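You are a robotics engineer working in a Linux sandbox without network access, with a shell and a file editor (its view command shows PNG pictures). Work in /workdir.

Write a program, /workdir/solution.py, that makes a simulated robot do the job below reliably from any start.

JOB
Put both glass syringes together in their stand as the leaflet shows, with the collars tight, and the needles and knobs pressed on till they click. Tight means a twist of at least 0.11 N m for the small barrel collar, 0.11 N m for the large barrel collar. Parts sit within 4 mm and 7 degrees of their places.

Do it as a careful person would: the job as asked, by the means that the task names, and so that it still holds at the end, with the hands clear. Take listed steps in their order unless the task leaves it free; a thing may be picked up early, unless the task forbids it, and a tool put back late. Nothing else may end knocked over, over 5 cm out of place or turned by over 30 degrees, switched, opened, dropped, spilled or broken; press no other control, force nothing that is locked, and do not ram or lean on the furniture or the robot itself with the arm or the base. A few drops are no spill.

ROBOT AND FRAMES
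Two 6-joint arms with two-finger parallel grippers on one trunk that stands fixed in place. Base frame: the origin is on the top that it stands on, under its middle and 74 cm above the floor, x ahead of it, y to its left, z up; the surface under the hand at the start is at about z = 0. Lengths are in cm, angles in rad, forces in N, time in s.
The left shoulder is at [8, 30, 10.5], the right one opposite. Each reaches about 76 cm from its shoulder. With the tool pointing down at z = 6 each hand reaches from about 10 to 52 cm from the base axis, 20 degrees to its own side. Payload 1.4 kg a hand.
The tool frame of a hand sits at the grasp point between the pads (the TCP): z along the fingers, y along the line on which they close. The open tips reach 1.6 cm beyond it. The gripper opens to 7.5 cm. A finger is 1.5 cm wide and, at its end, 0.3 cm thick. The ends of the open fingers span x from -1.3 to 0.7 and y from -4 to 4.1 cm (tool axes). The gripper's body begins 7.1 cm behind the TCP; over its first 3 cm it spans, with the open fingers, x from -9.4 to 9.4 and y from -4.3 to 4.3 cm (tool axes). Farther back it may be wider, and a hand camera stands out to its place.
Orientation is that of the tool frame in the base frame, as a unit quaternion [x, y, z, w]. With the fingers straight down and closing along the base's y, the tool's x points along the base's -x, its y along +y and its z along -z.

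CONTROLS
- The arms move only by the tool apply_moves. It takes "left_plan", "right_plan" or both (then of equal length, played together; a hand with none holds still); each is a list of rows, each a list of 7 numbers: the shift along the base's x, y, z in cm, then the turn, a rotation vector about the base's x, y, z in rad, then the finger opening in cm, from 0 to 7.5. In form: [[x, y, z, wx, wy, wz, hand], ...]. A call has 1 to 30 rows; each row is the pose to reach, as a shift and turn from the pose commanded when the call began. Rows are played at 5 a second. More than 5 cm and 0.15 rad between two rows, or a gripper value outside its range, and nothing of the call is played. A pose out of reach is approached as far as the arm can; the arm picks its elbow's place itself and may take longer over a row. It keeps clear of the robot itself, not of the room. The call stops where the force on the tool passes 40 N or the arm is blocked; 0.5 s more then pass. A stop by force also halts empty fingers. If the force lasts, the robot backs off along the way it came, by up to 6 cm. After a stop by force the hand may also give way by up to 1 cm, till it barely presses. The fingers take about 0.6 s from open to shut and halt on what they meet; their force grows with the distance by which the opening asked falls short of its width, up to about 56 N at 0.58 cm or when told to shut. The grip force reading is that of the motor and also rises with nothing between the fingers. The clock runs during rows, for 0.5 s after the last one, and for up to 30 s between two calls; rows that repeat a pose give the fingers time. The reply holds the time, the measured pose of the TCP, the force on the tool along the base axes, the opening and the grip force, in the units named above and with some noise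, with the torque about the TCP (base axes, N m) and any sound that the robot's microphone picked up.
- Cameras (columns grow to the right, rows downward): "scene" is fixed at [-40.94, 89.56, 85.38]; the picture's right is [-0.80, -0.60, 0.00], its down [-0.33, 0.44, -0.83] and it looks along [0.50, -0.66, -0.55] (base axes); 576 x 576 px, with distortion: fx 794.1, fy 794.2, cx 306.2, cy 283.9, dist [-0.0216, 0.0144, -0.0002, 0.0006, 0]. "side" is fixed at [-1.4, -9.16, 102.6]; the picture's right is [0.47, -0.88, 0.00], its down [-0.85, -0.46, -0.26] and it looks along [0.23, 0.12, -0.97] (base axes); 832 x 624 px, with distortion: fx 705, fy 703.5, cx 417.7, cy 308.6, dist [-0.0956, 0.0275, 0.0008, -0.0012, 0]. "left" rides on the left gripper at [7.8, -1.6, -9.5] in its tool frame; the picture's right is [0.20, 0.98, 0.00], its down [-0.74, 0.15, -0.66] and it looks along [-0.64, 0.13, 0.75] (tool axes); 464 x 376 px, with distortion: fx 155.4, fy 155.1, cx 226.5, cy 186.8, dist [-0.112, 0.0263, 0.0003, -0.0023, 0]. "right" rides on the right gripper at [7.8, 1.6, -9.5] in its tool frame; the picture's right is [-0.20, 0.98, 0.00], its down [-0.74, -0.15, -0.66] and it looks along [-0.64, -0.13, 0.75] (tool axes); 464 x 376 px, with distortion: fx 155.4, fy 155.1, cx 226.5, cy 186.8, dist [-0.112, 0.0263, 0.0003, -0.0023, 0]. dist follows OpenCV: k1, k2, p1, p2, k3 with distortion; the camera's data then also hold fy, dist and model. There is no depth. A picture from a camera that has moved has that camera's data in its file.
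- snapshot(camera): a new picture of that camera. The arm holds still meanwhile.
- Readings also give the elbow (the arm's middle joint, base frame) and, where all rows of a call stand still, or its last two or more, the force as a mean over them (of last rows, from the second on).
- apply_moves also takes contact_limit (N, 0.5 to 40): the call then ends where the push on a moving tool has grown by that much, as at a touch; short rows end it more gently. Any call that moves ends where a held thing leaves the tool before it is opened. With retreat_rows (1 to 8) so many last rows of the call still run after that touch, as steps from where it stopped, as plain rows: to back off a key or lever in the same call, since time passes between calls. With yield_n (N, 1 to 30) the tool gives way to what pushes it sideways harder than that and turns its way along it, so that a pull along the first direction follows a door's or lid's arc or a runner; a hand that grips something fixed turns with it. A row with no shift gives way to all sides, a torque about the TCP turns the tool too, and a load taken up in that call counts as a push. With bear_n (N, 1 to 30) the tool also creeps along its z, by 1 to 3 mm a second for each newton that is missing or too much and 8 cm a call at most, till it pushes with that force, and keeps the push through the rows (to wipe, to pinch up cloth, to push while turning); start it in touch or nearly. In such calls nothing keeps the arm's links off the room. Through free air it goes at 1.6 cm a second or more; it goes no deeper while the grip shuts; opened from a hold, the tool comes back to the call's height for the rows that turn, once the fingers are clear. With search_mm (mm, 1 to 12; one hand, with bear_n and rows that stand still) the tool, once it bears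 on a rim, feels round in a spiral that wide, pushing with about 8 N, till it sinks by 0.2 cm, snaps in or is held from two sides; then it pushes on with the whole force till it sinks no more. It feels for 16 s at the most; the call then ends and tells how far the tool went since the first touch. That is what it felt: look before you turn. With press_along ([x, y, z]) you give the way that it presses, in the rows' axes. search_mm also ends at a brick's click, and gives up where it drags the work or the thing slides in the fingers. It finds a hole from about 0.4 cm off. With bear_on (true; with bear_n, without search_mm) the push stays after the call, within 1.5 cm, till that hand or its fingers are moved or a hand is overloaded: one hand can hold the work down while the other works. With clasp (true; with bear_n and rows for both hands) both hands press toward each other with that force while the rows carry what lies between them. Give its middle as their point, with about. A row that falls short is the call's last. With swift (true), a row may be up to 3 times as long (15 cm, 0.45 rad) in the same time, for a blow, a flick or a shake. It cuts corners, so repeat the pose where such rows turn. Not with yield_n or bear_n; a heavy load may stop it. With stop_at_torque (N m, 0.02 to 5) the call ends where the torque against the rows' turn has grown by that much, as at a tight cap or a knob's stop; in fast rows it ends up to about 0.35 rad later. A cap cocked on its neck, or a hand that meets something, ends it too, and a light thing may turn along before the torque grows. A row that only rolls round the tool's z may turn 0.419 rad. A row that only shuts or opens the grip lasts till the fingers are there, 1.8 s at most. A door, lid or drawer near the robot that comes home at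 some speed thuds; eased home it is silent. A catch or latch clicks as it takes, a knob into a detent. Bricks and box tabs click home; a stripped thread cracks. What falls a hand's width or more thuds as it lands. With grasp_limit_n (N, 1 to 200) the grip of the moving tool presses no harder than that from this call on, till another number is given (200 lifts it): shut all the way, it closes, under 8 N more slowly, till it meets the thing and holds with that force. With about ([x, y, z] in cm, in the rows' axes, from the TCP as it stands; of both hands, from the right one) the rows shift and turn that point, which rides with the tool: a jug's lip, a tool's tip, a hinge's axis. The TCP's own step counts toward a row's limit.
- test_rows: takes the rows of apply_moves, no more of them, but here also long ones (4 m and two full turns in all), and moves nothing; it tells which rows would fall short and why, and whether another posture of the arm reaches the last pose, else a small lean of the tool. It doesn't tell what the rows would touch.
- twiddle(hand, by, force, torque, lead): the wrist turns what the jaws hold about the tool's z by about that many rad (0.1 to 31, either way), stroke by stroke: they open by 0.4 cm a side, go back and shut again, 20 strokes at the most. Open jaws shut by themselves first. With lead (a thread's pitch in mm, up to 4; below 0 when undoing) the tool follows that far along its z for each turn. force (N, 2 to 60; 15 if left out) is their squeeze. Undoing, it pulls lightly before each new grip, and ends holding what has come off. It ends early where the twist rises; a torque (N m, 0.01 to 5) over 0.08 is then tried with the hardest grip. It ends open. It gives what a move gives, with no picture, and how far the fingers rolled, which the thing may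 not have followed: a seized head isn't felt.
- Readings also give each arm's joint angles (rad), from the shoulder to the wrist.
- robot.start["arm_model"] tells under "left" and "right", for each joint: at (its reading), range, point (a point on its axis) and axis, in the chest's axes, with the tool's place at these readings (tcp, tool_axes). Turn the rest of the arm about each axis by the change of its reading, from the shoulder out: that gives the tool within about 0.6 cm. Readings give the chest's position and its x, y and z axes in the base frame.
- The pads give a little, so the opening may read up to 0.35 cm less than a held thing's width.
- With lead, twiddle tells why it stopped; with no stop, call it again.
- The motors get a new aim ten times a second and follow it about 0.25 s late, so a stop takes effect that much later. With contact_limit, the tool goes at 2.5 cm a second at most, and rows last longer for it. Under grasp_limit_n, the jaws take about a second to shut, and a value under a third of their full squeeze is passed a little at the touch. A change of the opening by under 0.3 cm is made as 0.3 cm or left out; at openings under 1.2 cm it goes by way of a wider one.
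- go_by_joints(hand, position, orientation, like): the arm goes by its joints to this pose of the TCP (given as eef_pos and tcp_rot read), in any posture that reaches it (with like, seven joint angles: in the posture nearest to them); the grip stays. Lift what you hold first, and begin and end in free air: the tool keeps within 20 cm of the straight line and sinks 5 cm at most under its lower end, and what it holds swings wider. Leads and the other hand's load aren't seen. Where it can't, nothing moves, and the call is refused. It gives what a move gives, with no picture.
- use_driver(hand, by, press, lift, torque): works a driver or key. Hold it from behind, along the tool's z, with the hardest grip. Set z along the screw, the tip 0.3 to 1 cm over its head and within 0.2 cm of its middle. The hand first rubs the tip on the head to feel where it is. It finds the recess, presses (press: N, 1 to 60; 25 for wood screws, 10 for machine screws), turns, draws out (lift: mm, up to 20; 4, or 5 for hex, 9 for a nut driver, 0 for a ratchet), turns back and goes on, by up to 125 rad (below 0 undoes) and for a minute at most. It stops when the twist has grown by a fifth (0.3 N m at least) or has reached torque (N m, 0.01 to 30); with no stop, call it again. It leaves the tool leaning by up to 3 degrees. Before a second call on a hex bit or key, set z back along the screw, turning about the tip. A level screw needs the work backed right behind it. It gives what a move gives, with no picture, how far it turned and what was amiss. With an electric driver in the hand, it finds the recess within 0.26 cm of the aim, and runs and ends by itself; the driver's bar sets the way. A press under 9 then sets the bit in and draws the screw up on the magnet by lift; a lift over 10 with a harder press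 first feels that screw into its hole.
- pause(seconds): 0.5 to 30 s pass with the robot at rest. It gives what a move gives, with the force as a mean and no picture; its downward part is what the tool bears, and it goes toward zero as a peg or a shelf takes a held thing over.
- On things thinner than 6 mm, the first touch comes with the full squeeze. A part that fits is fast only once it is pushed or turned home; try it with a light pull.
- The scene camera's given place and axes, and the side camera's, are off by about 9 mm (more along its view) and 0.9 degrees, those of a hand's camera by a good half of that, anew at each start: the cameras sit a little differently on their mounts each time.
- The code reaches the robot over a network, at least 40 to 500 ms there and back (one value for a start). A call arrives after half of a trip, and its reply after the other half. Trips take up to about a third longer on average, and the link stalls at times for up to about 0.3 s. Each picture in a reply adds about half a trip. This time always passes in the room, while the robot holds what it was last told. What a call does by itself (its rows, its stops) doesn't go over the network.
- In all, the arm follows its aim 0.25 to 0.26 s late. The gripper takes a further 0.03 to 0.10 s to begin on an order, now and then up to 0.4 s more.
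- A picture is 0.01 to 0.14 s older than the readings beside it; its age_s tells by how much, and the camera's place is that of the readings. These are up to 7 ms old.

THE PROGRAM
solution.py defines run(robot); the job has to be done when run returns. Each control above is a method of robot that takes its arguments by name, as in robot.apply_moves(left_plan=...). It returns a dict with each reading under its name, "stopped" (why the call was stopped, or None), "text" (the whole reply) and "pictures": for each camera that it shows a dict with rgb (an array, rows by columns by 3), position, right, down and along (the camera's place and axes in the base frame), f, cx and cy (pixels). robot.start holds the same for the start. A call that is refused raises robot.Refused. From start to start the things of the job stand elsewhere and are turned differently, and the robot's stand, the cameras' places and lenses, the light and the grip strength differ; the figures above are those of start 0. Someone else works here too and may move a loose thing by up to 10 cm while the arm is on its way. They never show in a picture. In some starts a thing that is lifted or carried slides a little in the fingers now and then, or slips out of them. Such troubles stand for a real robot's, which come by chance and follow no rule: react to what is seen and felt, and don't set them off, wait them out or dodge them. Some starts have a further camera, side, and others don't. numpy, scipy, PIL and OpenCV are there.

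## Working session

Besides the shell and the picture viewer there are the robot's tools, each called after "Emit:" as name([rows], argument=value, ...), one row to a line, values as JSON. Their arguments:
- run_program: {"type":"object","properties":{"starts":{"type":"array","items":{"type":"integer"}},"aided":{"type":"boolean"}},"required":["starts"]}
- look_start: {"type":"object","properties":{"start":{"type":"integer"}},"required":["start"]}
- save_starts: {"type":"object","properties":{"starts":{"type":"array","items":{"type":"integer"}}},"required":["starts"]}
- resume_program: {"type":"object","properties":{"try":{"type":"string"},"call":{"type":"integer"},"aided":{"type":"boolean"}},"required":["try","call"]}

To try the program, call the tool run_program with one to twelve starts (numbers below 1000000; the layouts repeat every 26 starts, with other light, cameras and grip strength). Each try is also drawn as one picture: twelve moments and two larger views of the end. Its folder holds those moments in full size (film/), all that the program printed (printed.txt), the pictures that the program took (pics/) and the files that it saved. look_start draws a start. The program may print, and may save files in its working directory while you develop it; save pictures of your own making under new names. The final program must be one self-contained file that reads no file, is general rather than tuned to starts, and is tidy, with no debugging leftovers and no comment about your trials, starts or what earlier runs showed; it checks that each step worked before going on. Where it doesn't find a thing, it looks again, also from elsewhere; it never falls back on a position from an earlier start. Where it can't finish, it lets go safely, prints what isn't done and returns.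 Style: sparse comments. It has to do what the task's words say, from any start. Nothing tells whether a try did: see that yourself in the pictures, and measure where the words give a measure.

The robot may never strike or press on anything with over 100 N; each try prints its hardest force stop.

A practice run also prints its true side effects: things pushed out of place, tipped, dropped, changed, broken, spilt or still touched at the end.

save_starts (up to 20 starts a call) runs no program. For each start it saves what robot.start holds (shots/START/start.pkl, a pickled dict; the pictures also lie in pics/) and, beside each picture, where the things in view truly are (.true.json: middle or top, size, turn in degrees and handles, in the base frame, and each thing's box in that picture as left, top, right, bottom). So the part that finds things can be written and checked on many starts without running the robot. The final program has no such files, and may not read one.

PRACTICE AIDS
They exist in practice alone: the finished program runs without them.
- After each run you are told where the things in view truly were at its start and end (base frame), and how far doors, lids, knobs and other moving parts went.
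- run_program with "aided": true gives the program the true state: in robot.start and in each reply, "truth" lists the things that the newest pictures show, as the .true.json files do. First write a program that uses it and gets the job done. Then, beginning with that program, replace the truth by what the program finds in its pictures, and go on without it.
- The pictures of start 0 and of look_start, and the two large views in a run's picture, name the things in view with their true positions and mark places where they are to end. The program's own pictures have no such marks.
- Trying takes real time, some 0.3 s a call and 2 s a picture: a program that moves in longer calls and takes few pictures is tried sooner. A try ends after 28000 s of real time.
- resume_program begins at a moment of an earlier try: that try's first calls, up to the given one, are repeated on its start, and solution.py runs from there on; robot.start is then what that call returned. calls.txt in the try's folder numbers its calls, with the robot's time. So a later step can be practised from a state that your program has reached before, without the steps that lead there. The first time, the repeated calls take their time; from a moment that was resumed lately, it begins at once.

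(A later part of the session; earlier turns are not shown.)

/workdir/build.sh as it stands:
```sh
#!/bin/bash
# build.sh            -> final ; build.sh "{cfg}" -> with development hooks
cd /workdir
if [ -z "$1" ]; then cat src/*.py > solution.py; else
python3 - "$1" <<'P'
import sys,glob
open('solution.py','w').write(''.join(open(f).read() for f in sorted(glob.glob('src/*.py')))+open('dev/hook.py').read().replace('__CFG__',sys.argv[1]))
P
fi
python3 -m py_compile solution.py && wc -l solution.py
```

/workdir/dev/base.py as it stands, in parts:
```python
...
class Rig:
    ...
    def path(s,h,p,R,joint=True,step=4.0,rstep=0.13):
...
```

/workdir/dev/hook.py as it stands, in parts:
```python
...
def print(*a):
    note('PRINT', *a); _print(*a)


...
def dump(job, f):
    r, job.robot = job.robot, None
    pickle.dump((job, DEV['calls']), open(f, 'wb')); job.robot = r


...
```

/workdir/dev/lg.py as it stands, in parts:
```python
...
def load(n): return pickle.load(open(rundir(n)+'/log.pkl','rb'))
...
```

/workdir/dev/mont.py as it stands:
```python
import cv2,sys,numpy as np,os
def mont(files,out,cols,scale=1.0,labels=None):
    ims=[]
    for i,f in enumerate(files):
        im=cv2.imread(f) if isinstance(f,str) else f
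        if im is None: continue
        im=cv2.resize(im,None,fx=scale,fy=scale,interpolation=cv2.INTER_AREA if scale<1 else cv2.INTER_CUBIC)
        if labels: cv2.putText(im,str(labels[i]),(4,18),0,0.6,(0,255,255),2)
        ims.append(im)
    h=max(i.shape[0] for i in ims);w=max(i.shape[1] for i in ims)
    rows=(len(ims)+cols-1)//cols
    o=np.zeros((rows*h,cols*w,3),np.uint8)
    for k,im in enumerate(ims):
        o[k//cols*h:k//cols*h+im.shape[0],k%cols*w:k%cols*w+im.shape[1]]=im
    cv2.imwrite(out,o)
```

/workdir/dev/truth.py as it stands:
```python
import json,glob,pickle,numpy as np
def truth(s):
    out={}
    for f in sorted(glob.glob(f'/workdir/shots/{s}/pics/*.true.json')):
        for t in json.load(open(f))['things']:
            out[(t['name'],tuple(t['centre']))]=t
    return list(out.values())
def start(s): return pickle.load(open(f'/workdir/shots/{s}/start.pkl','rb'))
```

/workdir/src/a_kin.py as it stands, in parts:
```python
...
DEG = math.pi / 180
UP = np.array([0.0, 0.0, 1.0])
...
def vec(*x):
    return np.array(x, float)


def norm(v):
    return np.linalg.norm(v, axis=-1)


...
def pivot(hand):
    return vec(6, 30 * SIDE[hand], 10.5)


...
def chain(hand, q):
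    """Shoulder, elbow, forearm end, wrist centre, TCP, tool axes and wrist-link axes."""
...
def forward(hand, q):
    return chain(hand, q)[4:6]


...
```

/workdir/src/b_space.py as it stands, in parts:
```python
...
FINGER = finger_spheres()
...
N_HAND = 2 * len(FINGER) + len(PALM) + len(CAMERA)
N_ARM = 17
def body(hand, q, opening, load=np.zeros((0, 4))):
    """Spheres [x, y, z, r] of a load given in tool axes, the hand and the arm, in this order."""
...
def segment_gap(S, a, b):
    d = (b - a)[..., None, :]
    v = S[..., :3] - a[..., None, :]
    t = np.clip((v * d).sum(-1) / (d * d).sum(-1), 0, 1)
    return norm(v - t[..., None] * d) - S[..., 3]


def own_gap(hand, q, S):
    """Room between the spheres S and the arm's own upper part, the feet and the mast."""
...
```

```bash
cd /workdir; grep -v '   try' runs/019_start26/log.txt | cut -c1-330; ./build.sh "{'until':'fit needle (large)'}"
```

```text
[45 107s] ends of barrel block 271.55
[45 107s] ends of plunger block -56.35
[45 107s] ends of stand -15.62
[47 127s]    see left ssta 0.80/265 [-0.4 0.2 0. ] | bblo 0.84/94 [-0.5 0.4 0. ] | nblo 0.70/122 [-0.4 0.3 0. ] | snee 0.85/27 [-0.4 0.4 -0. ] | lbar 0.78/52 [-0.4 0.5 0. ] | lnee 0.83/23 [-0.5 0.4 -0. ] | lcol 0.78/35 [-0.2 0.3 -0. ]
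[47 127s] ends of stand 19.54
[47 127s] === DONE survey
[47 127s] plan small barrel left 2.98 [[30.00 15.00] [30.00 -60.00]]
[50 133s]    see left bblo 0.82/223 [-0.4 0.4 0. ] | sbar 0.73/88 [-0.4 0.4 0. ] | lbar 0.74/98 [-0.3 0.4 0. ]
[52 135s]    see left bblo 0.82/227 [-0.4 0.4 0. ] | sbar 0.75/94 [-0.4 0.4 -0. ] | lbar 0.73/100 [-0.3 0.4 0. ]
[58 143s]    glide miss [-0.01 -0.04  0.07] [-0.04 -0.03 -0.15]
[60 146s]    width 1.90
[69 160s]    see left ssta 0.77/295 [-0.3 0.2 0. ] | bblo 0.84/37 [-0.4 0.5 0. ] | nblo 0.55/36 [-0.4 0.4 0. ] | sbar 0.70/89 [-0.2 0.1 0.1] | snee 0.75/23 [-0.3 0.4 -0. ] | lbar 0.70/25 [-0.3 0.5 0. ] | lcol 0.81/29 [-0.3 0.2 -0. ]
[72 166s]    see right ssta 0.77/127 [-0.3 0.2 0. ] | sbar 0.54/53 [-0.3 0.2 0.1]t179
[80 176s]    glide miss [-0.01  0.06 -0.02] [-0.24 -0.22 -0.02]
[84 180s]    lower 0.01/0.18(-2;0.08) 0.22/0.16(0;0.04) 0.44/0.14(0;0.02) 0.69/0.09(1;0.03)
[91 188s]    lower 0.73/0.11(0;0.01) 1.09/0.10(-4;0.02) 1.31/0.23(0;0.02) 1.71/0.18(1;0.02) 2.09/0.16(3;0.03) 2.11/0.48(4;0.06) 2.12/0.82(5;0.04)
[96 194s]    see left ssta 0.74/333 [-0.3 0.2 0. ] | bblo 0.84/34 [-0.3 0.5 0. ] | nblo 0.56/41 [-0.4 0.4 0. ] | sbar 0.74/91 [-0.3 0.3 0. ] | snee 0.77/27 [-0.3 0.4 -0. ] | lbar 0.68/19 [-0.2 0.5 0. ] | lcol 0.84/31 [-0.3 0.3 -0. ]
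[96 194s] === DONE seat barrel (small)
[96 194s] plan large barrel left 2.99 [[30.00 0.00] [30.00 -90.00]]
[99 200s]    see left bblo 0.82/213 [-0.4 0.5 0. ] | lbar 0.72/105 [-0.3 0.5 0. ]
[101 202s]    see left bblo 0.82/224 [-0.4 0.4 0. ] | lbar 0.72/114 [-0.3 0.4 0. ]
[108 211s]    glide miss [-0.02  0.02 -0.01] [-0.02  0.11 -0.01]
[110 214s]    width 2.30
[119 230s]    see left ssta 0.76/391 [-0.3 0.2 0. ] | sbar 0.74/67 [-0.3 0.2 0. ] | lbar 0.65/116 [-0.3 0.1 -0. ]t179
[122 236s]    see right ssta 0.76/322 [-0.3 0.3 0. ] | nblo 0.71/89 [-0.4 0.3 0. ] | sbar 0.67/78 [-0.3 0.3 0. ] | snee 0.75/24 [-0.3 0.4 -0. ] | lbar 0.59/57 [-0.3 0.2 0. ]t178 | lnee 0.68/22 [-0.4 0.4 -0.1]
[130 247s]    glide miss [-0.04  0.03 -0.12] [0.21 0.19 0.02]
[134 251s]    lower 0.08/-0.00(1;0.09) 0.26/0.02(2;0.06) 0.41/0.07(1;0.03) 0.72/-0.04(0;0.02)
[141 259s]    lower 0.80/0.07(2;0.06) 1.15/0.07(-0;0.02) 1.50/0.07(0;0.04) 1.85/0.07(0;0.02) 2.10/0.17(3;0.03) 2.20/0.42(5;0.07) 2.20/0.77(7;0.03)
[146 264s]    see left ssta 0.76/417 [-0.3 0.2 0. ] | sbar 0.76/70 [-0.2 0.3 0. ] | lbar 0.72/111 [-0.3 0.2 0. ]
[146 264s] === DONE seat barrel (large)
[146 264s] PRINT done 3 [seat barrel (large)] calls 146 real 227
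1876 solution.py
```

View /workdir/runs/019_start26/film.png

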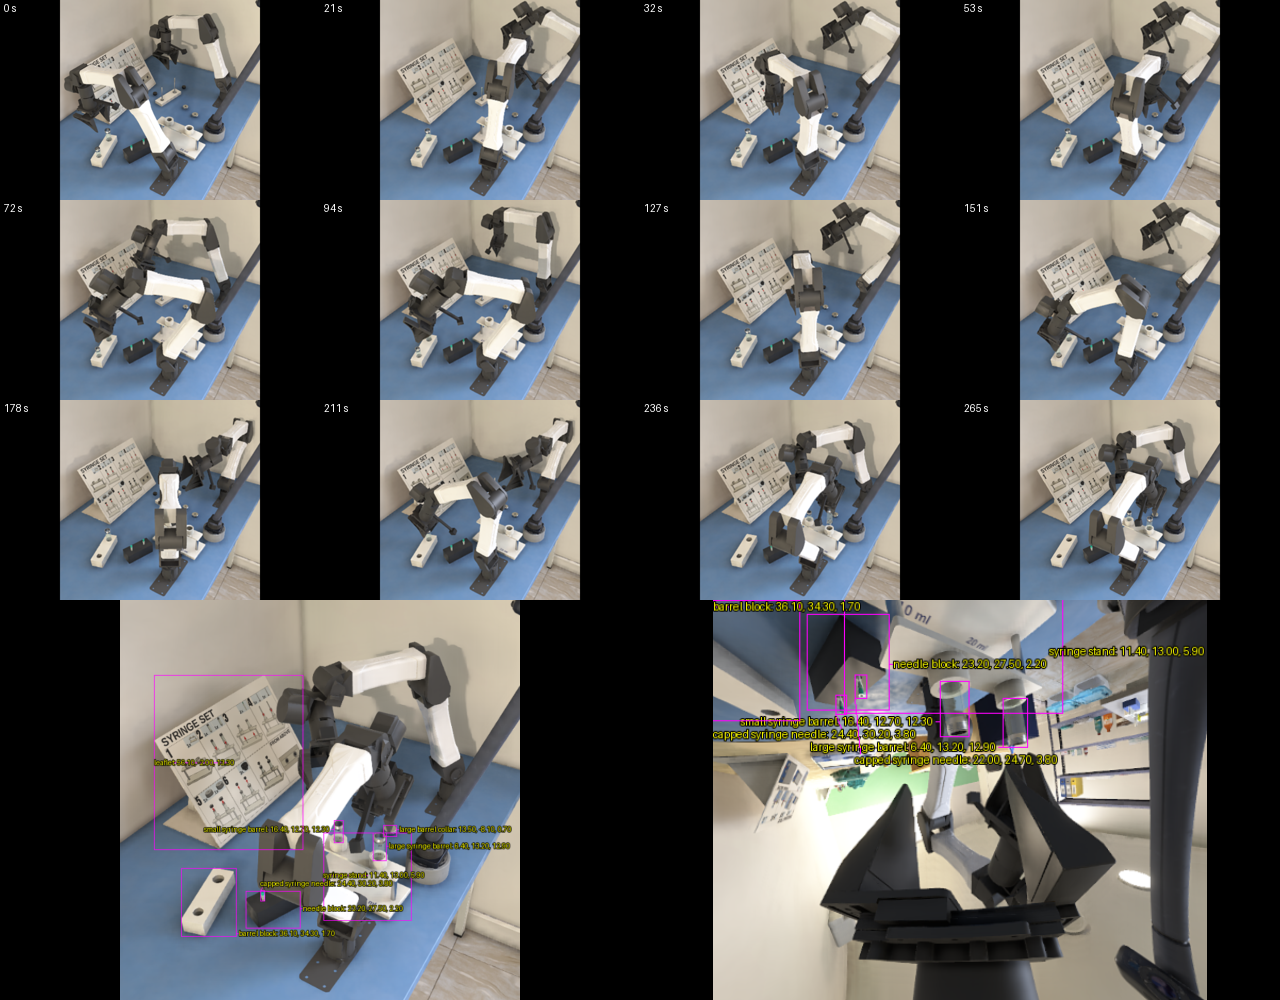

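```bash
cd /workdir; ./build.sh "{'until':'place collar (large)'}"
```

```text
1876 solution.py
```

Emit:
run_program(starts=[28,30,35], aided=true)

```text
start 28: the program ran to its end; ended at 513 s after 386 calls; force stops 0; side effects: none; picture: runs/020_start28/film.png
truly, at the start (base frame, cm): syringe stand middle [18.6, -9.1, 5.9], turned 179.0 degrees; small syringe barrel middle [37.0, 3.1, 4.1], turned -98.0 degrees; small syringe plunger middle [43.5, -30.1, 5.2], turned -78.0 degrees; large syringe barrel middle [35.7, -6.8, 4.7], turned -98.0 degrees; large syringe plunger middle [45.5, -39.9, 5.8], turned -78.0 degrees; capped syringe needle middle [19.2, 10.0, 3.8], turned -74.0 degrees; small barrel collar middle [27.3, -21.3, 0.7], turned -71.0 degrees; thumb knob middle [35.2, -44.0, 0.8], turned -72.0 degrees; capped syringe needle middle [20.8, 4.2, 3.8], turned -74.0 degrees; large barrel collar middle [18.6, -35.1, 0.7], turned -85.0 degrees; thumb knob middle [35.8, -18.6, 0.8], turned 179.0 degrees; needle block middle [20.0, 7.1, 2.2], turned -74.0 degrees; barrel block middle [36.3, -1.8, 1.7], turned -98.0 degrees; plunger block middle [44.5, -35.0, 0.8], turned -78.0 degrees
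truly, at the end (base frame, cm): syringe stand middle [18.6, -9.1, 5.9], turned 179.0 degrees; small syringe barrel middle [23.7, -9.2, 12.3], turned -127.0 degrees; small syringe plunger middle [23.7, -9.2, 14.5], turned -25.0 degrees; large syringe barrel middle [13.6, -8.9, 12.9], turned -128.0 degrees; large syringe plunger middle [45.5, -39.9, 5.8], turned -78.0 degrees; capped syringe needle middle [23.7, -9.2, 6.1], turned -95.0 degrees; small barrel collar middle [27.3, -21.3, 0.7], turned -71.0 degrees; thumb knob middle [35.2, -44.0, 0.8], turned -72.0 degrees; capped syringe needle middle [13.6, -8.9, 6.1], turned -101.0 degrees; large barrel collar middle [18.6, -35.1, 0.7], turned -85.0 degrees; thumb knob middle [35.8, -18.6, 0.8], turned 179.0 degrees; barrel block middle [36.3, -1.7, 1.7], turned -98.0 degrees; needle block middle [20.0, 7.1, 2.2], turned -74.0 degrees; plunger block middle [44.5, -35.0, 0.8], turned -78.0 degrees; capped suture tube middle [7.0, 70.1, 3.9], turned -90.0 degrees; leaflet middle [63.1, -11.4, 13.3], turned -90.0 degrees
fit plunger (large): no hand has room to move the large plunger
fit plunger (large): no hand has room to move the large plunger
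fit plunger (large): no hand has room to move the large plunger
Not finished: no hand has room to move the large plunger
done 6 ['fit plunger (small)'] calls 386 real 576

start 30: the program ran to its end; ended at 272 s after 204 calls; force stops 0; side effects: sy barrel small is still touched; picture: runs/020_start30/film.png
truly, at the start (base frame, cm): syringe stand middle [28.5, -1.9, 5.9], turned 164.0 degrees; small syringe barrel middle [40.6, 21.0, 4.1], turned -82.0 degrees; small syringe plunger middle [37.0, -16.5, 5.2], turned -84.0 degrees; large syringe barrel middle [42.0, 11.0, 4.7], turned -82.0 degrees; large syringe plunger middle [38.1, -26.4, 5.8], turned -84.0 degrees; capped syringe needle middle [23.0, 24.3, 3.8], turned -80.0 degrees; small barrel collar middle [26.0, -14.6, 0.7], turned -74.0 degrees; thumb knob middle [22.1, -46.8, 0.8], turned -51.0 degrees; capped syringe needle middle [24.0, 18.4, 3.8], turned -80.0 degrees; large barrel collar middle [26.5, -27.2, 0.7], turned -63.0 degrees; thumb knob middle [30.0, -20.8, 0.8], turned 32.0 degrees; plunger block middle [37.6, -21.4, 0.8], turned -84.0 degrees; barrel block middle [41.3, 16.0, 1.7], turned -82.0 degrees; needle block middle [23.5, 21.3, 2.2], turned -80.0 degrees; leaflet middle [61.9, -3.4, 13.3], turned -90.0 degrees
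truly, at the end (base frame, cm): syringe stand middle [28.5, -1.9, 5.9], turned 164.0 degrees; small syringe barrel middle [30.5, 21.7, 17.7], turned -84.0 degrees; small syringe plunger middle [37.0, -16.5, 5.2], turned -84.0 degrees; large syringe barrel middle [23.6, -0.5, 12.9], turned -112.0 degrees; large syringe plunger middle [38.1, -26.4, 5.8], turned -84.0 degrees; capped syringe needle middle [31.1, 21.6, 11.3], turned -90.0 degrees; small barrel collar middle [26.0, -14.6, 0.7], turned -74.0 degrees; thumb knob middle [22.1, -46.8, 0.8], turned -51.0 degrees; capped syringe needle middle [25.2, 17.6, 3.8], turned -110.0 degrees; large barrel collar middle [26.5, -27.2, 0.7], turned -63.0 degrees; thumb knob middle [30.0, -20.8, 0.8], turned 32.0 degrees; needle block middle [26.2, 20.5, 2.2], turned -110.0 degrees; barrel block middle [41.3, 16.0, 1.7], turned -82.0 degrees; leaflet middle [61.9, -3.4, 13.3], turned -90.0 degrees; plunger block middle [37.6, -21.4, 0.8], turned -84.0 degrees
fit needle (small): the small needle did not click
Not finished: the small needle did not click
done 3 ['seat barrel (large)'] calls 204 real 277

start 35: the program ran to its end; ended at 431 s after 362 calls; force stops 0; side effects: none; picture: runs/020_start35/film.png
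truly, at the start (base frame, cm): syringe stand middle [39.4, 13.6, 5.9], turned -65.0 degrees; small syringe barrel middle [42.3, 41.0, 4.1], turned -69.0 degrees; small syringe plunger middle [38.3, -8.8, 5.2], turned -97.0 degrees; large syringe barrel middle [45.8, 31.6, 4.7], turned -69.0 degrees; large syringe plunger middle [37.0, -18.8, 5.8], turned -97.0 degrees; capped syringe needle middle [25.3, 29.5, 3.8], turned -84.0 degrees; small barrel collar middle [25.6, -1.1, 0.7], turned -89.0 degrees; thumb knob middle [50.9, -17.4, 0.8], turned 121.0 degrees; capped syringe needle middle [25.9, 23.5, 3.8], turned -84.0 degrees; large barrel collar middle [19.3, -3.5, 0.7], turned -51.0 degrees; thumb knob middle [21.6, 7.1, 0.8], turned 151.0 degrees; barrel block middle [44.0, 36.3, 1.7], turned -69.0 degrees; needle block middle [25.6, 26.5, 2.2], turned -84.0 degrees; plunger block middle [37.6, -13.8, 0.8], turned -97.0 degrees; leaflet middle [62.3, 17.5, 13.3], turned -87.0 degrees
truly, at the end (base frame, cm): syringe stand middle [39.4, 13.6, 5.9], turned -65.0 degrees; small syringe barrel middle [37.3, 18.1, 12.3], turned -103.0 degrees; small syringe plunger middle [37.3, 18.1, 14.5], turned -67.0 degrees; large syringe barrel middle [41.5, 9.0, 12.9], turned -100.0 degrees; large syringe plunger middle [37.0, -18.8, 5.8], turned -97.0 degrees; capped syringe needle middle [37.1, 18.1, 6.1], turned -112.0 degrees; small barrel collar middle [25.6, -1.1, 0.7], turned -89.0 degrees; thumb knob middle [50.9, -17.4, 0.8], turned 121.0 degrees; capped syringe needle middle [41.4, 9.0, 6.1], turned -96.0 degrees; large barrel collar middle [19.3, -3.5, 0.7], turned -51.0 degrees; thumb knob middle [21.6, 7.1, 0.8], turned 151.0 degrees; needle block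 middle [25.1, 26.7, 2.2], turned -83.0 degrees; leaflet middle [62.3, 17.5, 13.3], turned -87.0 degrees; barrel block middle [44.0, 36.3, 1.7], turned -69.0 degrees; plunger block middle [37.6, -13.8, 0.8], turned -97.0 degrees
fit plunger (large): no hand has room to move the large plunger
fit plunger (large): no hand has room to move the large plunger
fit plunger (large): no hand has room to move the large plunger
Not finished: no hand has room to move the large plunger
done 6 ['fit plunger (small)'] calls 362 real 472
```

```bash
cd /workdir; for s in 28 30 35; do echo "== $s"; grep -v '   try\|   see\|glide' runs/020_start$s/log.txt | sed -n '/DONE seat barrel (large)/,$p' | cut -c1-420; done
```

```text
== 28
[145 226s] === DONE seat barrel (large)
[145 226s] plan small barrel right 1.66 [[30.00 52.50] [30.00 75.00] [30.00 52.50]]
[159 249s]    width 1.89
[169 260s] no side view: no clear way for the left hand
[181 280s]    lower 0.24/0.06(-2;0.10) 0.28/0.22(2;0.10) 0.41/0.29(2;0.12) 0.44/0.40(1;0.09)
[183 282s]    lower 0.31/0.13(2;0.05) 0.29/0.35(2;0.10)
[186 286s]    !! None snap
[188 288s]    press 3:0.32(6;0.08;0.4) 6:0.55(4;0.09;0.7) 9:0.56(9;0.11;0.6) snap 4:0.68(6;0.09;0.4) 0:0.79(1;0.11;0.3)
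[214 319s]    lower 0.06/0.18(-1;0.01) 0.14/0.30(-0;0.06) 0.51/0.13(-2;0.03) 0.69/0.15(1;0.10)
[228 332s]    lower 0.11/0.10(-1;0.10) 0.17/0.23(0;0.08) 0.34/0.26(1;0.07) 0.50/0.30(2;0.10) 0.59/0.42(2;0.06) 0.72/0.49(1;0.05)
[235 338s]    lower 1.05/-0.18(1;0.08) 1.16/0.05(1;0.11) 1.66/-0.10(1;0.13) 1.79/0.13(2;0.07) 2.02/0.24(0;0.10) 2.14/0.48(0;0.07) 2.14/0.82(4;0.06)
[240 343s] === DONE fit needle (small)
[240 343s] plan large barrel left 1.62 [[30.00 -82.50] [30.00 -60.00] [30.00 -82.50]]
[255 363s]    width 2.27
[280 391s]    lower -0.03/0.18(-0;0.13) 0.04/0.31(0;0.09) 0.23/0.31(1;0.08) 0.28/0.47(2;0.09) 0.38/0.57(3;0.11)
[283 394s]    lower 0.25/0.13(0;0.12) 0.31/0.27(3;0.05) 0.37/0.41(3;0.05)
[285 396s]    !! None snap
[287 398s]    press 3:0.45(8;0.09;0.4) 6:0.68(10;0.12;0.2) snap 3:0.68(6;0.11;0.2) 0:0.69(6;0.11;0.3)
[300 416s] no side view: no clear way for the right hand
[310 429s]    lower 0.32/-0.12(-5;0.18) 0.28/0.13(-1;0.06) 0.49/0.12(1;0.04) 0.50/0.31(-0;0.10) 1.09/-0.08(2;0.08)
[324 443s]    lower 0.27/0.02(2;0.11) 0.39/0.09(1;0.03) 0.36/0.33(0;0.08) 0.47/0.42(-1;0.03) 0.62/0.47(-0;0.04) 0.88/0.39(1;0.06)
[330 448s]    lower 1.24/-0.21(3;0.03) 1.53/-0.15(-0;0.05) 1.80/-0.08(1;0.04) 2.15/-0.07(-3;0.03) 2.15/0.28(2;0.01) 2.17/0.61(3;0.01)
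[335 453s] === DONE fit needle (large)
[335 453s] plan small plunger right 1.10 [[30.00 0.00] [30.00 52.50]]
[349 470s]    width 0.49
[356 485s] no side view: no free place to look from
[368 496s]    lower 0.07/-0.00(2;0.12) 0.25/0.02(4;0.02) 0.41/0.05(3;0.04) 0.70/-0.04(0;0.00)
[381 508s]    lower 1.00/0.00(1;0.04) 1.43/0.07(2;0.06) 1.96/0.05(-1;0.08) 2.43/0.07(2;0.03) 2.71/0.29(3;0.04) 3.43/0.07(2;0.06) 3.94/0.07(2;0.01) 4.44/0.06(3;0.01) 5.06/-0.05(1;0.03) 5.53/-0.02(1;0.06) 6.03/-0.02(3;0.01) 6.07/0.43(3;0.07) 6.10/0.90(8;0.07)
[386 513s] === DONE fit plunger (small)
[386 513s] PRINT fit plunger (large): no hand has room to move the large plunger
[386 513s] PRINT fit plunger (large): no hand has room to move the large plunger
[386 513s] PRINT fit plunger (large): no hand has room to move the large plunger
[386 513s] PRINT Not finished: no hand has room to move the large plunger
[386 513s] PRINT done 6 [fit plunger (small)] calls 386 real 576
== 30
[150 219s] === DONE seat barrel (large)
[150 219s] plan small barrel left 1.37 [[36.00 -52.50] [36.00 -15.00] [36.00 -52.50]]
[164 233s]    width 1.89
[189 258s]    !! text t: 257.7 left_eef_pos: [23.3, 24.86, 11.93] left_tcp_rot: [0.13, 0.948, -0.021, 0.289] left_ft_force: [-0.4, -1.0, 1.4] left_wrist_torque: [0.0, 0.01, 0.04] left_opening: 1.89 left_grasp_force: 51.4 left_joint angles: [0.346, -0.764, 0.0, 2.384, 0.939, 1.646, 0.051] left_elbow: [-9.3, 35.51, 29.51] 
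[189 258s]    lower 0.03/0.08(1;0.04) 0.19/0.13(2;0.12) 0.24/0.27(2;0.08) 0.32/0.40(2;0.13) 0.32/0.60(1;0.13)
[191 259s]    lower 0.13/0.19(1;0.13) 0.13/0.39(2;0.13)
[192 260s]    !! text t: 260.1 left_eef_pos: [23.3, 24.86, 11.92] left_tcp_rot: [0.13, 0.948, -0.021, 0.289] left_ft_force: [0.0, -0.1, 1.5] left_wrist_torque: [0.03, 0.01, 0.03] left_opening: 1.89 left_grasp_force: 51.8 left_joint angles: [0.346, -0.764, 0.0, 2.384, 0.939, 1.646, 0.051] left_elbow: [-9.3, 35.51, 29.51] 
[193 261s]    !! text t: 260.9 left_eef_pos: [23.3, 24.86, 11.92] left_tcp_rot: [0.13, 0.948, -0.021, 0.289] left_ft_force: [0.6, -0.5, 1.5] left_wrist_torque: [0.05, 0.02, 0.04] left_opening: 1.89 left_grasp_force: 51.5 left_joint angles: [0.346, -0.764, 0.0, 2.384, 0.939, 1.646, 0.051] left_elbow: [-9.3, 35.51, 29.51] 
[194 262s]    !! text t: 261.6 left_eef_pos: [23.3, 24.86, 11.92] left_tcp_rot: [0.13, 0.948, -0.021, 0.289] left_ft_force: [0.0, -1.0, 1.5] left_wrist_torque: [-0.01, 0.01, 0.02] left_opening: 1.89 left_grasp_force: 51.4 left_joint angles: [0.346, -0.764, 0.0, 2.384, 0.939, 1.646, 0.051] left_elbow: [-9.3, 35.51, 29.51]
[195 262s]    !! text t: 262.4 left_eef_pos: [23.3, 24.86, 11.92] left_tcp_rot: [0.13, 0.948, -0.021, 0.289] left_ft_force: [0.0, -0.5, 1.3] left_wrist_torque: [0.04, 0.03, 0.0] left_opening: 1.89 left_grasp_force: 51.8 left_joint angles: [0.346, -0.764, 0.0, 2.384, 0.939, 1.646, 0.051] left_elbow: [-9.3, 35.51, 29.51] l
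[196 263s]    !! text t: 263.2 left_eef_pos: [23.3, 24.86, 11.92] left_tcp_rot: [0.13, 0.948, -0.021, 0.289] left_ft_force: [0.1, -0.2, 2.1] left_wrist_torque: [0.02, 0.04, 0.01] left_opening: 1.89 left_grasp_force: 51.7 left_joint angles: [0.346, -0.764, 0.0, 2.384, 0.939, 1.646, 0.051] left_elbow: [-9.3, 35.51, 29.51] 
[197 264s]    !! text t: 264.0 left_eef_pos: [23.3, 24.86, 11.92] left_tcp_rot: [0.13, 0.948, -0.021, 0.289] left_ft_force: [0.4, 0.1, 2.1] left_wrist_torque: [-0.01, 0.04, 0.01] left_opening: 1.89 left_grasp_force: 52.1 left_joint angles: [0.346, -0.764, 0.0, 2.384, 0.939, 1.646, 0.051] left_elbow: [-9.3, 35.51, 29.51] 
[198 265s]    !! text t: 264.8 left_eef_pos: [23.3, 24.86, 11.92] left_tcp_rot: [0.13, 0.948, -0.021, 0.289] left_ft_force: [0.2, 0.8, 1.2] left_wrist_torque: [0.02, 0.03, 0.0] left_opening: 1.89 left_grasp_force: 51.4 left_joint angles: [0.346, -0.764, 0.0, 2.384, 0.939, 1.646, 0.051] left_elbow: [-9.3, 35.51, 29.51] le
[199 266s]    !! text t: 265.6 left_eef_pos: [23.3, 24.86, 11.92] left_tcp_rot: [0.13, 0.948, -0.021, 0.289] left_ft_force: [0.1, -0.7, 1.7] left_wrist_torque: [0.02, 0.05, 0.0] left_opening: 1.89 left_grasp_force: 51.5 left_joint angles: [0.346, -0.764, 0.0, 2.384, 0.939, 1.646, 0.051] left_elbow: [-9.3, 35.51, 29.51] l
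[200 266s]    !! text t: 266.4 left_eef_pos: [23.3, 24.86, 11.92] left_tcp_rot: [0.13, 0.948, -0.021, 0.289] left_ft_force: [0.3, -0.5, 1.6] left_wrist_torque: [0.0, 0.02, -0.03] left_opening: 1.89 left_grasp_force: 51.4 left_joint angles: [0.346, -0.764, 0.0, 2.384, 0.939, 1.646, 0.051] left_elbow: [-9.3, 35.51, 29.51] 
[201 267s]    !! text t: 267.1 left_eef_pos: [23.3, 24.86, 11.92] left_tcp_rot: [0.13, 0.948, -0.021, 0.289] left_ft_force: [0.1, -0.4, 3.0] left_wrist_torque: [0.03, 0.01, 0.03] left_opening: 1.89 left_grasp_force: 51.9 left_joint angles: [0.346, -0.764, 0.0, 2.384, 0.939, 1.646, 0.051] left_elbow: [-9.3, 35.51, 29.51] 
[202 268s]    !! text t: 267.9 left_eef_pos: [23.3, 24.86, 11.92] left_tcp_rot: [0.13, 0.948, -0.021, 0.289] left_ft_force: [-0.5, -0.3, 1.6] left_wrist_torque: [0.06, 0.04, 0.05] left_opening: 1.89 left_grasp_force: 52.1 left_joint angles: [0.346, -0.764, 0.0, 2.384, 0.939, 1.646, 0.051] left_elbow: [-9.3, 35.51, 29.51]
[204 272s]    press 3:0.08(2;0.16;0.4) 6:0.04(2;0.20;0.5) 9:-0.01(2;0.24;0.7) 12:-0.06(1;0.27;0.8) 15:-0.10(2;0.31;0.9) 18:-0.15(2;0.35;1.1) 21:-0.20(1;0.39;1.2) 24:-0.25(2;0.42;1.4) 27:-0.30(2;0.46;1.5) 30:-0.35(3;0.50;1.6) 33:-0.39(2;0.54;1.8) 16:-1.84(1;4.29;12.0) 0:-7.04(-0;7.18;21.3)
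[204 272s] PRINT fit needle (small): the small needle did not click
[204 272s] PRINT Not finished: the small needle did not click
[204 272s] PRINT done 3 [seat barrel (large)] calls 204 real 277
== 35
[146 209s] === DONE seat barrel (large)
[146 209s] plan small barrel left 1.68 [[30.00 -22.50] [30.00 0.00] [30.00 -22.50]]
[158 221s]    width 1.87
[179 243s]    lower 0.12/0.08(2;0.03) 0.23/0.17(1;0.12) 0.32/0.28(2;0.11) 0.37/0.43(3;0.12) 0.43/0.55(3;0.15)
[181 244s]    lower 0.26/0.17(2;0.14) 0.28/0.35(4;0.19)
[183 246s]    !! None snap
[185 248s]    press 3:0.48(4;0.15;0.4) 6:0.72(6;0.07;0.5) snap 3:0.67(7;0.06;0.2) 0:0.67(3;0.03;0.2)
[209 276s]    lower 0.17/-0.04(-1;0.01) 0.33/0.00(1;0.02) 0.57/-0.04(2;0.09) 0.65/0.09(0;0.03) 0.66/0.22(2;0.04) 0.87/0.15(0;0.06)
[217 283s]    lower 0.10/0.12(2;0.12) 0.15/0.27(2;0.08) 0.34/0.27(0;0.02) 0.62/0.19(-0;0.03) 0.85/0.14(1;0.03)
[223 288s]    lower 1.09/-0.09(0;0.06) 1.31/0.04(0;0.05) 1.70/0.00(-2;0.01) 1.85/0.20(-0;0.05) 2.07/0.33(1;0.05) 2.17/0.58(4;0.09)
[228 293s] === DONE fit needle (small)
[228 293s] plan large barrel left 1.55 [[30.00 -30.00] [30.00 -15.00] [30.00 -30.00]]
[245 311s]    width 2.30
[266 333s]    lower 0.10/0.10(0;0.02) 0.19/0.22(2;0.05) 0.25/0.36(3;0.11) 0.33/0.48(2;0.16) 0.35/0.65(4;0.16)
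[268 335s]    lower 0.17/0.18(6;0.13) 0.20/0.35(4;0.15)
[271 338s]    !! None snap
[273 340s]    press 3:0.25(5;0.18;0.4) 6:0.34(11;0.21;0.4) 9:0.72(10;0.13;0.3) snap 4:0.63(11;0.07;0.4) 0:0.63(3;0.05;0.4)
[297 367s]    lower 0.09/0.06(0;0.05) 0.21/0.14(1;0.06) 0.51/0.04(1;0.01) 0.69/0.06(-0;0.01)
[306 375s]    lower 0.29/-0.08(-0;0.03) 0.41/-0.01(3;0.06) 0.48/0.12(0;0.06) 0.65/0.16(-1;0.06) 0.70/0.26(-0;0.03)
[313 380s]    lower 0.63/0.22(-0;0.03) 1.00/0.20(0;0.02) 1.64/-0.09(1;0.10) 2.12/-0.22(3;0.04) 2.14/0.11(3;0.08) 2.15/0.45(3;0.06) 2.17/0.77(4;0.04)
[318 385s] === DONE fit needle (large)
[318 385s] plan small plunger left 1.23 [[30.00 -52.50] [30.00 -22.50]]
[330 400s]    width 0.47
[336 409s] no side view: no free place to look from
[344 416s]    lower 0.22/-0.00(1;0.07) 0.35/0.07(-4;0.02) 0.57/0.05(-2;0.04) 0.73/0.09(3;0.04)
[357 426s]    lower 1.06/-0.03(-2;0.01) 1.56/-0.03(3;0.05) 2.09/-0.07(2;0.02) 2.49/0.04(1;0.03) 3.11/-0.08(1;0.04) 3.61/-0.08(2;0.02) 4.12/-0.09(1;0.02) 4.67/-0.14(1;0.01) 5.12/-0.09(2;0.05) 5.34/0.18(-0;0.03) 5.96/0.07(3;0.05) 6.16/0.37(2;0.04) 6.20/0.77(2;0.04)
[362 431s] === DONE fit plunger (small)
[362 431s] PRINT fit plunger (large): no hand has room to move the large plunger
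[362 431s] PRINT fit plunger (large): no hand has room to move the large plunger
[362 431s] PRINT fit plunger (large): no hand has room to move the large plunger
[362 431s] PRINT Not finished: no hand has room to move the large plunger
[362 431s] PRINT done 6 [fit plunger (small)] calls 362 real 472
```

```bash
cd /workdir; ls runs/020_start30 | head -50 | tr '\n' ' '; sed -n 186,206p runs/020_start30/calls.txt | cut -c1-400; grep -rh "would meet" runs/*/log.txt runs/*/printed.txt 2>/dev/null | cut -c1-1200 | head -5; grep -n "test_rows" -r dev/*.py | head
```

```text
calls.txt ck0049.pkl ck0102.pkl ck0150.pkl film film.png log.txt o0047.jpg o0047.pkl o0049.jpg o0049.pkl o0052.jpg o0052.pkl o0054.jpg o0054.pkl o0070.jpg o0070.pkl o0073.jpg o0073.pkl o0102.jpg o0102.pkl o0105.jpg o0105.pkl o0107.jpg o0107.pkl o0127.jpg o0127.pkl o0130.jpg o0130.pkl o0150.jpg o0150.pkl o0153.jpg o0153.pkl o0155.jpg o0155.pkl o0173.jpg o0173.pkl o0176.jpg o0176.pkl pics printed.txt solution.py 186 255.4 s apply_moves
187 256.2 s apply_moves
188 257.0 s apply_moves
189 257.7 s apply_moves
190 258.5 s apply_moves
191 259.3 s apply_moves
192 260.1 s apply_moves
193 260.9 s apply_moves
194 261.6 s apply_moves
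195 262.4 s apply_moves
196 263.2 s apply_moves
197 264.0 s apply_moves
198 264.8 s apply_moves
199 265.6 s apply_moves
200 266.4 s apply_moves
201 267.1 s apply_moves
202 267.9 s apply_moves
203 269.9 s apply_moves
204 272.1 s apply_moves
  [41] left hand out of reach, approached as far as the arm can: row 2 (row 2: the arm would meet the robot's body; short by 0.0 cm and 0.052 rad)
  [60] right hand out of reach, approached as far as the arm can: row 3 (row 3: the arm would meet the robot's body; short by 0.1 cm and 0.105 rad)
  [13] left hand out of reach, approached as far as the arm can: row 2 (row 2: the arm would meet the other arm; short by 1.1 cm and 0.087 rad)
  [175] right hand out of reach, approached as far as the arm can: row 5 (row 5: the arm would meet the robot's body; short by 1.5 cm and 0.087 rad)
  [177] right hand out of reach, approached as far as the arm can: row 1 (row 1: the arm would meet the robot's body; short by 1.9 cm and 0.087 rad)
dev/sc1.py:16:        try: x=robot.test_rows(**{h+'_plan':g.rows(h,[k[:2] for k in P],op)})
```

View /workdir/runs/020_start28/o0356.jpg

```text
The path /workdir/runs/020_start28/o0356.jpg does not exist. Please provide a valid path.
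```

```bash
cd /workdir; cat dev/sc1.py; ls runs/*/ | grep -i "sc\|pkl" | grep -v "^o0\|^ck" | sort | uniq -c; cat dev/sc3.py | head -40
```

```text
import sys; sys.path.insert(0,'/workdir/dev')
from xp import *
import re
def run(robot):
    guard(900);g=Rig(robot);out=[];rng=np.random.default_rng(int(abs(robot.start['left_eef_pos'][0])*1000))
    for i in range(20000):
        if len(out)>=420: break
        h=['left','right'][i%2];a=-SG[h]*rng.uniform(-.3,1.9);th=rng.choice([rng.uniform(10,45),rng.uniform(10,90)]);off=rng.uniform(-80,80)*(rng.random()<.8);z=rng.choice([rng.uniform(1,12),rng.uniform(12,28)])
        R=ori(a+off*D,th*D);P=[]
        for r in np.arange(38,8,-1.):
            p=V(6+r*math.cos(a),30*SG[h]+r*math.sin(a),z);q=ik(h,p,R)
            if margin(h,q)>.02 and (not P or abs(q-P[-1][2]).max()<.3): P.append((p,R,q))
            elif P: break
        if len(P)<4 or selfclear(h,P[-1][2],4)>4: continue
        op=float(rng.choice([0,4,7.5]))
        try: x=robot.test_rows(**{h+'_plan':g.rows(h,[k[:2] for k in P],op)})
        except robot.Refused as e: print(e);continue
        out.append((h,[k[2] for k in P],op,x['text']))
    pickle.dump((out,{h:g.q(h) for h in SG}),open('sc.pkl','wb'));print(len(out))
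     11 log.pkl
      2 sc.pkl
     16 survey.pkl
import sys; sys.path.insert(0,'/workdir/dev')
from xp import *
data=pickle.load(open('v/sc.pkl','rb'))
def seg(P,a,b):
    t=np.clip((P-a)@(b-a)/((b-a)@(b-a)),0,1);return np.linalg.norm(P-a-np.outer(t,b-a),axis=1)
def feats(h,q,op):
    p2,p3,p4,W,p,R,B=chain(h,q);S=spheres(h,q,op);nf=2*len(FING);b=np.array([6,30*SG[h],0.])
    G=dict(fing=S[:nf],body=S[nf:nf+25],wr=S[nf+25:nf+30],cam=S[nf+30:nf+35],j5=S[-17:-15],j4=S[-15:-13],elb=S[-13:-12],fore=S[-12:-6])
    o={}
    for k,s in G.items():
        if k not in('elb','fore'): o[k+'-up']=(seg(s[:,:3],p2+(p3-p2)*.1,p3)-s[:,3]).min()
        o[k+'-base']=(seg(s[:,:3],b,b+Z*7)-s[:,3]).min();o[k+'-sh']=(np.linalg.norm(s[:,:3]-p2,axis=1)-s[:,3]).min()
        o[k+'-mast']=(seg(s[:,:3],V(0,0,8),V(-22,0,60))-s[:,3]).min();o[k+'-mastfoot']=(seg(s[:,:3],V(0,0,0),V(0,0,7))-s[:,3]).min()
    return o
OK=[];NO=[]
for h,Q,op,k in data:
    OK+=[feats(h,q,op) for q in Q[:k][-3:]]
    if k is not None and (lambda S:(S[:,2]-S[:,3]).min())(spheres(h,Q[k],op))>0.2: NO.append((feats(h,Q[k],op),h,Q[k],op))
th={k:min(o[k] for o in OK) for k in OK[0] if k.split('-')[0] in('fing','body','cam','wr') or 'mast' in k}
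ex=np.array([[n[0][k]-th[k] for k in th] for n in NO]);m=ex.min(1)
for i,k in enumerate(th):
    c=((ex.argmin(1)==i)&(m<1.5)).sum()
    if c: print(k,'%.1f'%th[k],c,'p1 %.1f'%np.percentile([o[k] for o in OK],1),np.percentile(m[ex.argmin(1)==i],[50,90,100]))
print(np.percentile(m,[10,25,50,75,90,95,99,100]))
for i in np.argsort(-m)[:14]: print('%.1f'%m[i],list(th)[ex[i].argmin()],NO[i][1],(NO[i][2]/D).round(),NO[i][3],fk(*NO[i][1:3])[0].round())
```

```bash
cd /workdir; cat dev/lib.py; cat > dev/sc4.py <<'E'
import sys; sys.path.insert(0,'/workdir/dev')
from lib import *
data=pickle.load(open('v/sc.pkl','rb'))
def og(h,q,op): return float(own_gap(h,q,body(h,q,op)))
OK=[];NO=[]
for h,Q,op,k in data:
    OK+=[og(h,q,op) for q in Q[:k][-1:]]
    if k is not None and (lambda S:(S[:,2]-S[:,3]).min())(body(h,Q[k],op))>0.2: NO.append((og(h,Q[k],op),h,Q[k],op))
print(len(OK),len(NO),np.percentile(OK,[0,1,10,50,90]),np.percentile([n[0] for n in NO],[0,10,50,75,90,95,99,100]))
j=[0.346, -0.764, 0.0, 2.384, 0.939, 1.646, 0.051]
q=vec(-j[0],j[1],j[3],j[4],j[5]-math.pi/2,j[6]); print(og('left',q,1.9))
def parts(h,q,op):
    S=body(h,q,op); shoulder, elbow = chain(h, q)[:2]
    H, foot = S[..., :-N_ARM, :], pivot(h) * [1, 1, 0]
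    L=[segment_gap(H, shoulder, elbow) - 3.8, segment_gap(H, foot, foot + 7 * UP) - 4.6, segment_gap(S, foot * [1, -1, 1], foot * [1, -1, 1] + 11 * UP) - 4.6,segment_gap(S, vec(0, 0, 0), vec(0, 0, 7)) - 4.7,segment_gap(S, vec(0, 0, 8), vec(-22, 0, 60)) - 2.5]
    return [(round(float(l.min()),1),int(l.argmin())-2*len(FINGER)) for l in L]
print(parts('left',q,1.9))
for n in sorted(NO,key=lambda n:-n[0])[:25]: print('%.2f'%n[0],n[1],(n[2]/DEG).round(),n[3],forward(n[1],n[2])[0].round(),parts(*n[1:]))
E
python3 dev/sc4.py
```

```text
import sys,pickle,time,glob,os;sys.path.insert(0,'/workdir/dev')
for f in sorted(glob.glob('/workdir/src/*.py')): exec(compile(open(f).read(),f,'exec'))
from mont import mont
from truth import truth
np.set_printoptions(precision=2,suppress=True,linewidth=200)
def remake(arms,v):
    a,o=arms[v['hand']],arms[OTHER[v['hand']]];a.motors,a.play,a.width=v['motors'],v['play'],v['width'];o.motors,o.play,o.width=v['other']
    return View(v['picture'],a,o)
def load_survey(run):
    start,V=pickle.load(open('/workdir/runs/%s/survey.pkl'%run,'rb'));b=Belief();arms={h:Arm(h,b,start) for h in SIDE}
    return b,arms,[remake(arms,v) for v in V],start
def show(v,P=(),sc=2,gam=.8,col=(0,0,255),im=None):
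    if im is None: im=cv2.resize((255*(v.rgb[...,::-1]/255.)**gam).astype(np.uint8),None,fx=sc,fy=sc,interpolation=cv2.INTER_CUBIC)
    if len(P):
      for u in v.project(np.array(P)):
        if abs(u).max()<2000: cv2.circle(im,tuple(np.round(((u+.5)*sc-.5)*8).astype(int).tolist()),6,col,-1,cv2.LINE_AA,3)
    return im
705 513 [-1.64 -0.96 -0.03  1.16  3.25] [-2.25 -0.61  0.28  0.92  2.17  3.25  4.69  5.88]
0.7004461369057564
[(0.7, 23), (4.0, 23), (48.3, 16), (22.7, 39), (24.7, 39)]
5.88 left [-60. -38. 159.  27.  28.  37.] 0.0 [20. 16.  2.] [(6.5, 23), (5.9, 23), (37.1, 29), (12.5, 23), (15.0, 23)]
5.61 left [-64. -38. 158.  32.  32.  45.] 0.0 [19. 17.  2.] [(5.6, 19), (6.2, 23), (36.2, 29), (11.8, 23), (14.4, 23)]
5.43 right [ 66. -51. 170.  -1.   4.   2.] 0.0 [15. -7.  5.] [(5.8, 22), (5.4, 23), (31.9, -74), (9.7, 15), (11.7, 15)]
4.94 right [ 60. -20. 146.  60.  35. 100.] 4.0 [  8. -14.   2.] [(4.9, 15), (6.3, 19), (34.1, -10), (6.4, -10), (8.3, -10)]
4.71 left [-80. -33. 164.  -3.   0.   0.] 0.0 [11.  4.  2.] [(7.8, 23), (6.3, 23), (27.5, -10), (4.7, 4), (6.3, 0)]
4.70 left [-76. -25. 145.  55. -17. -72.] 0.0 [ 9. 14.  3.] [(4.7, 16), (6.5, 16), (31.2, 29), (5.5, -47), (7.5, -47)]
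4.58 right [ 57. -45. 155.  37. -30. -38.] 4.0 [ 21. -18.   5.] [(4.6, 23), (4.8, 23), (39.5, 29), (13.7, 23), (15.9, 23)]
4.55 left [-36. -43. 163.  23.  26.  31.] 0.0 [25. 23.  2.] [(5.7, 22), (4.5, 23), (44.3, 23), (17.0, 23), (19.6, 23)]
4.50 right [ 74. -28. 140.  65.  17.  79.] 4.0 [  9. -15.   6.] [(4.5, 19), (6.3, -43), (32.9, 29), (6.7, -10), (8.1, -10)]
4.44 right [ 62. -27. 140.  68.  26.  92.] 0.0 [ 10. -16.   6.] [(4.4, 19), (6.8, 19), (35.3, 0), (9.3, -10), (10.8, -10)]
4.41 left [-55. -34. 158.  14.   0.   0.] 4.0 [20. 10.  3.] [(4.8, 23), (4.4, 23), (32.9, -10), (13.0, 16), (15.1, 12)]
4.33 left [-71. -42. 158.  38.  38.  52.] 7.5 [18. 17.  3.] [(4.3, 19), (5.3, -38), (35.8, 29), (11.6, 23), (14.2, 23)]
4.05 right [ 47. -21. 145.  65.  35. 105.] 0.0 [ 11. -16.   3.] [(4.1, 15), (5.7, 19), (36.6, 0), (10.5, -10), (12.4, -10)]
3.95 left [-47. -53. 161.  22.  19.  15.] 7.5 [24. 17.  7.] [(4.0, 23), (4.0, 23), (40.0, -8), (16.8, -1), (18.9, -1)]
3.95 left [-83. -33. 155.  25.  14.  21.] 7.5 [11. 10.  2.] [(4.6, 23), (4.5, 23), (28.1, -10), (3.9, -8), (6.0, -9)]
3.83 right [ 58. -48. 157.  41. -42. -51.] 7.5 [ 22. -21.   5.] [(3.8, 16), (5.2, 23), (39.5, 29), (13.8, 23), (16.2, 23)]
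3.75 right [ 51. -28. 154.  19.   1.   1.] 7.5 [ 21. -12.   2.] [(4.0, 23), (3.8, 23), (32.6, -47), (12.9, -43), (15.1, -39)]
3.74 left [-61. -26. 152.  22.  -0.  -0.] 4.0 [17. 10.  2.] [(3.7, 23), (3.9, 23), (30.6, -10), (10.9, 12), (12.9, 8)]
3.63 right [ 48. -20. 145.  64.  41. 103.] 7.5 [ 10. -14.   4.] [(3.6, -38), (4.5, -38), (33.4, -10), (8.8, -10), (10.6, -10)]
3.61 left [-49. -42. 161.  14.   4.   4.] 4.0 [22. 13.  4.] [(4.4, 23), (3.6, 23), (36.7, -10), (15.1, 16), (17.2, 16)]
3.47 left [-43. -59. 166.  13.   0.   0.] 7.5 [23. 14.  7.] [(4.3, 23), (3.5, 23), (37.6, -10), (15.5, -1), (17.6, -1)]
3.47 right [93. -0. 95. 64.  8. 19.] 0.0 [ 4.  2. 17.] [(12.6, 23), (19.5, 23), (21.1, -10), (4.6, -72), (3.5, 11)]
3.42 left [-85. -40. 132.  84. -11. -72.] 0.0 [ 8. 20. 11.] [(3.4, -15), (5.4, -35), (38.1, 29), (13.9, -47), (12.9, 3)]
3.27 left [  67.  -26.  146.   76.  -64. -107.] 4.0 [22. 35.  9.] [(3.3, 16), (4.4, 23), (46.8, 32), (22.5, 41), (17.0, 32)]
3.27 right [ 31. -52. 158.  42. -33. -42.] 0.0 [ 23. -28.   4.] [(3.3, 16), (3.5, 23), (45.1, 23), (17.5, 23), (19.8, 23)]
```

```bash
cd /workdir; cat > dev/sc5.py <<'E'
import sys; sys.path.insert(0,'/workdir/dev')
from lib import *
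from scipy.optimize import minimize
data=pickle.load(open('v/sc.pkl','rb'))
X=[]
for h,Q,op,k in data:
    m=np.array([-1,1,1,1,-1,-1]) if h=='right' else np.ones(6)
    for q in Q[:k][-4:]: X.append((*(q*m),op,0))
    if k is not None: X.append((*(Q[k]*m),op,1))
X=np.array(X); q,op,no=X[:,:6],X[:,6],X[:,7]>0
S=np.array([body('left',a,b) for a,b in zip(q,op)])
low=(S[...,2]-S[...,3]).min(1)
print('lowest OK',np.percentile(low[~no],[0,1,5,10,20]))
og=own_gap('left',q,S)
sh,el,fo,wr,p,R,link=chain('left',q)
# the shoulder and the foot as seen from the tool
def loc(P): return np.einsum('ni,nij->nj',P-p,R)
import matplotlib; matplotlib.use('Agg'); import matplotlib.pyplot as plt
f,A=plt.subplots(2,3,figsize=(18,11))
A[0,0].plot(og[~no],low[~no],'g.',ms=3);A[0,0].plot(og[no],low[no],'r.',ms=3);A[0,0].set_xlabel('og');A[0,0].set_ylabel('low')
for a,(i,j) in zip((A[0,1],A[0,2]),((0,2),(1,2))):
    L=loc(sh); a.plot(L[~no,i],L[~no,j],'g.',ms=3);a.plot(L[no,i],L[no,j],'r.',ms=3);a.axis('equal')
cam=S[:,N_HAND-5,:3]; r=norm(cam[:,:2]-[6,30])
A[1,0].plot(r[~no],cam[~no,2],'g.',ms=3);A[1,0].plot(r[no],cam[no,2],'r.',ms=3);A[1,0].axis('equal')
r=norm(wr[:,:2]-[6,30]);A[1,1].plot(r[~no],wr[~no,2],'g.',ms=3);A[1,1].plot(r[no],wr[no,2],'r.',ms=3);A[1,1].axis('equal')
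A[1,2].plot(q[~no,2]/DEG,q[~no,3]/DEG,'g.',ms=3);A[1,2].plot(q[no,2]/DEG,q[no,3]/DEG,'r.',ms=3)
plt.tight_layout();plt.savefig('v/sc.png',dpi=70)
pickle.dump((q,op,no),open('v/sc2.pkl','wb'))
E
python3 dev/sc5.py
```

```text
lowest OK [-1.94 -0.58  0.22  0.85  2.62]Traceback (most recent call last):
  File "/workdir/dev/sc5.py", line 18, in <module>
    import matplotlib; matplotlib.use('Agg'); import matplotlib.pyplot as plt
    ^^^^^^^^^^^^^^^^^
ModuleNotFoundError: No module named 'matplotlib'
```

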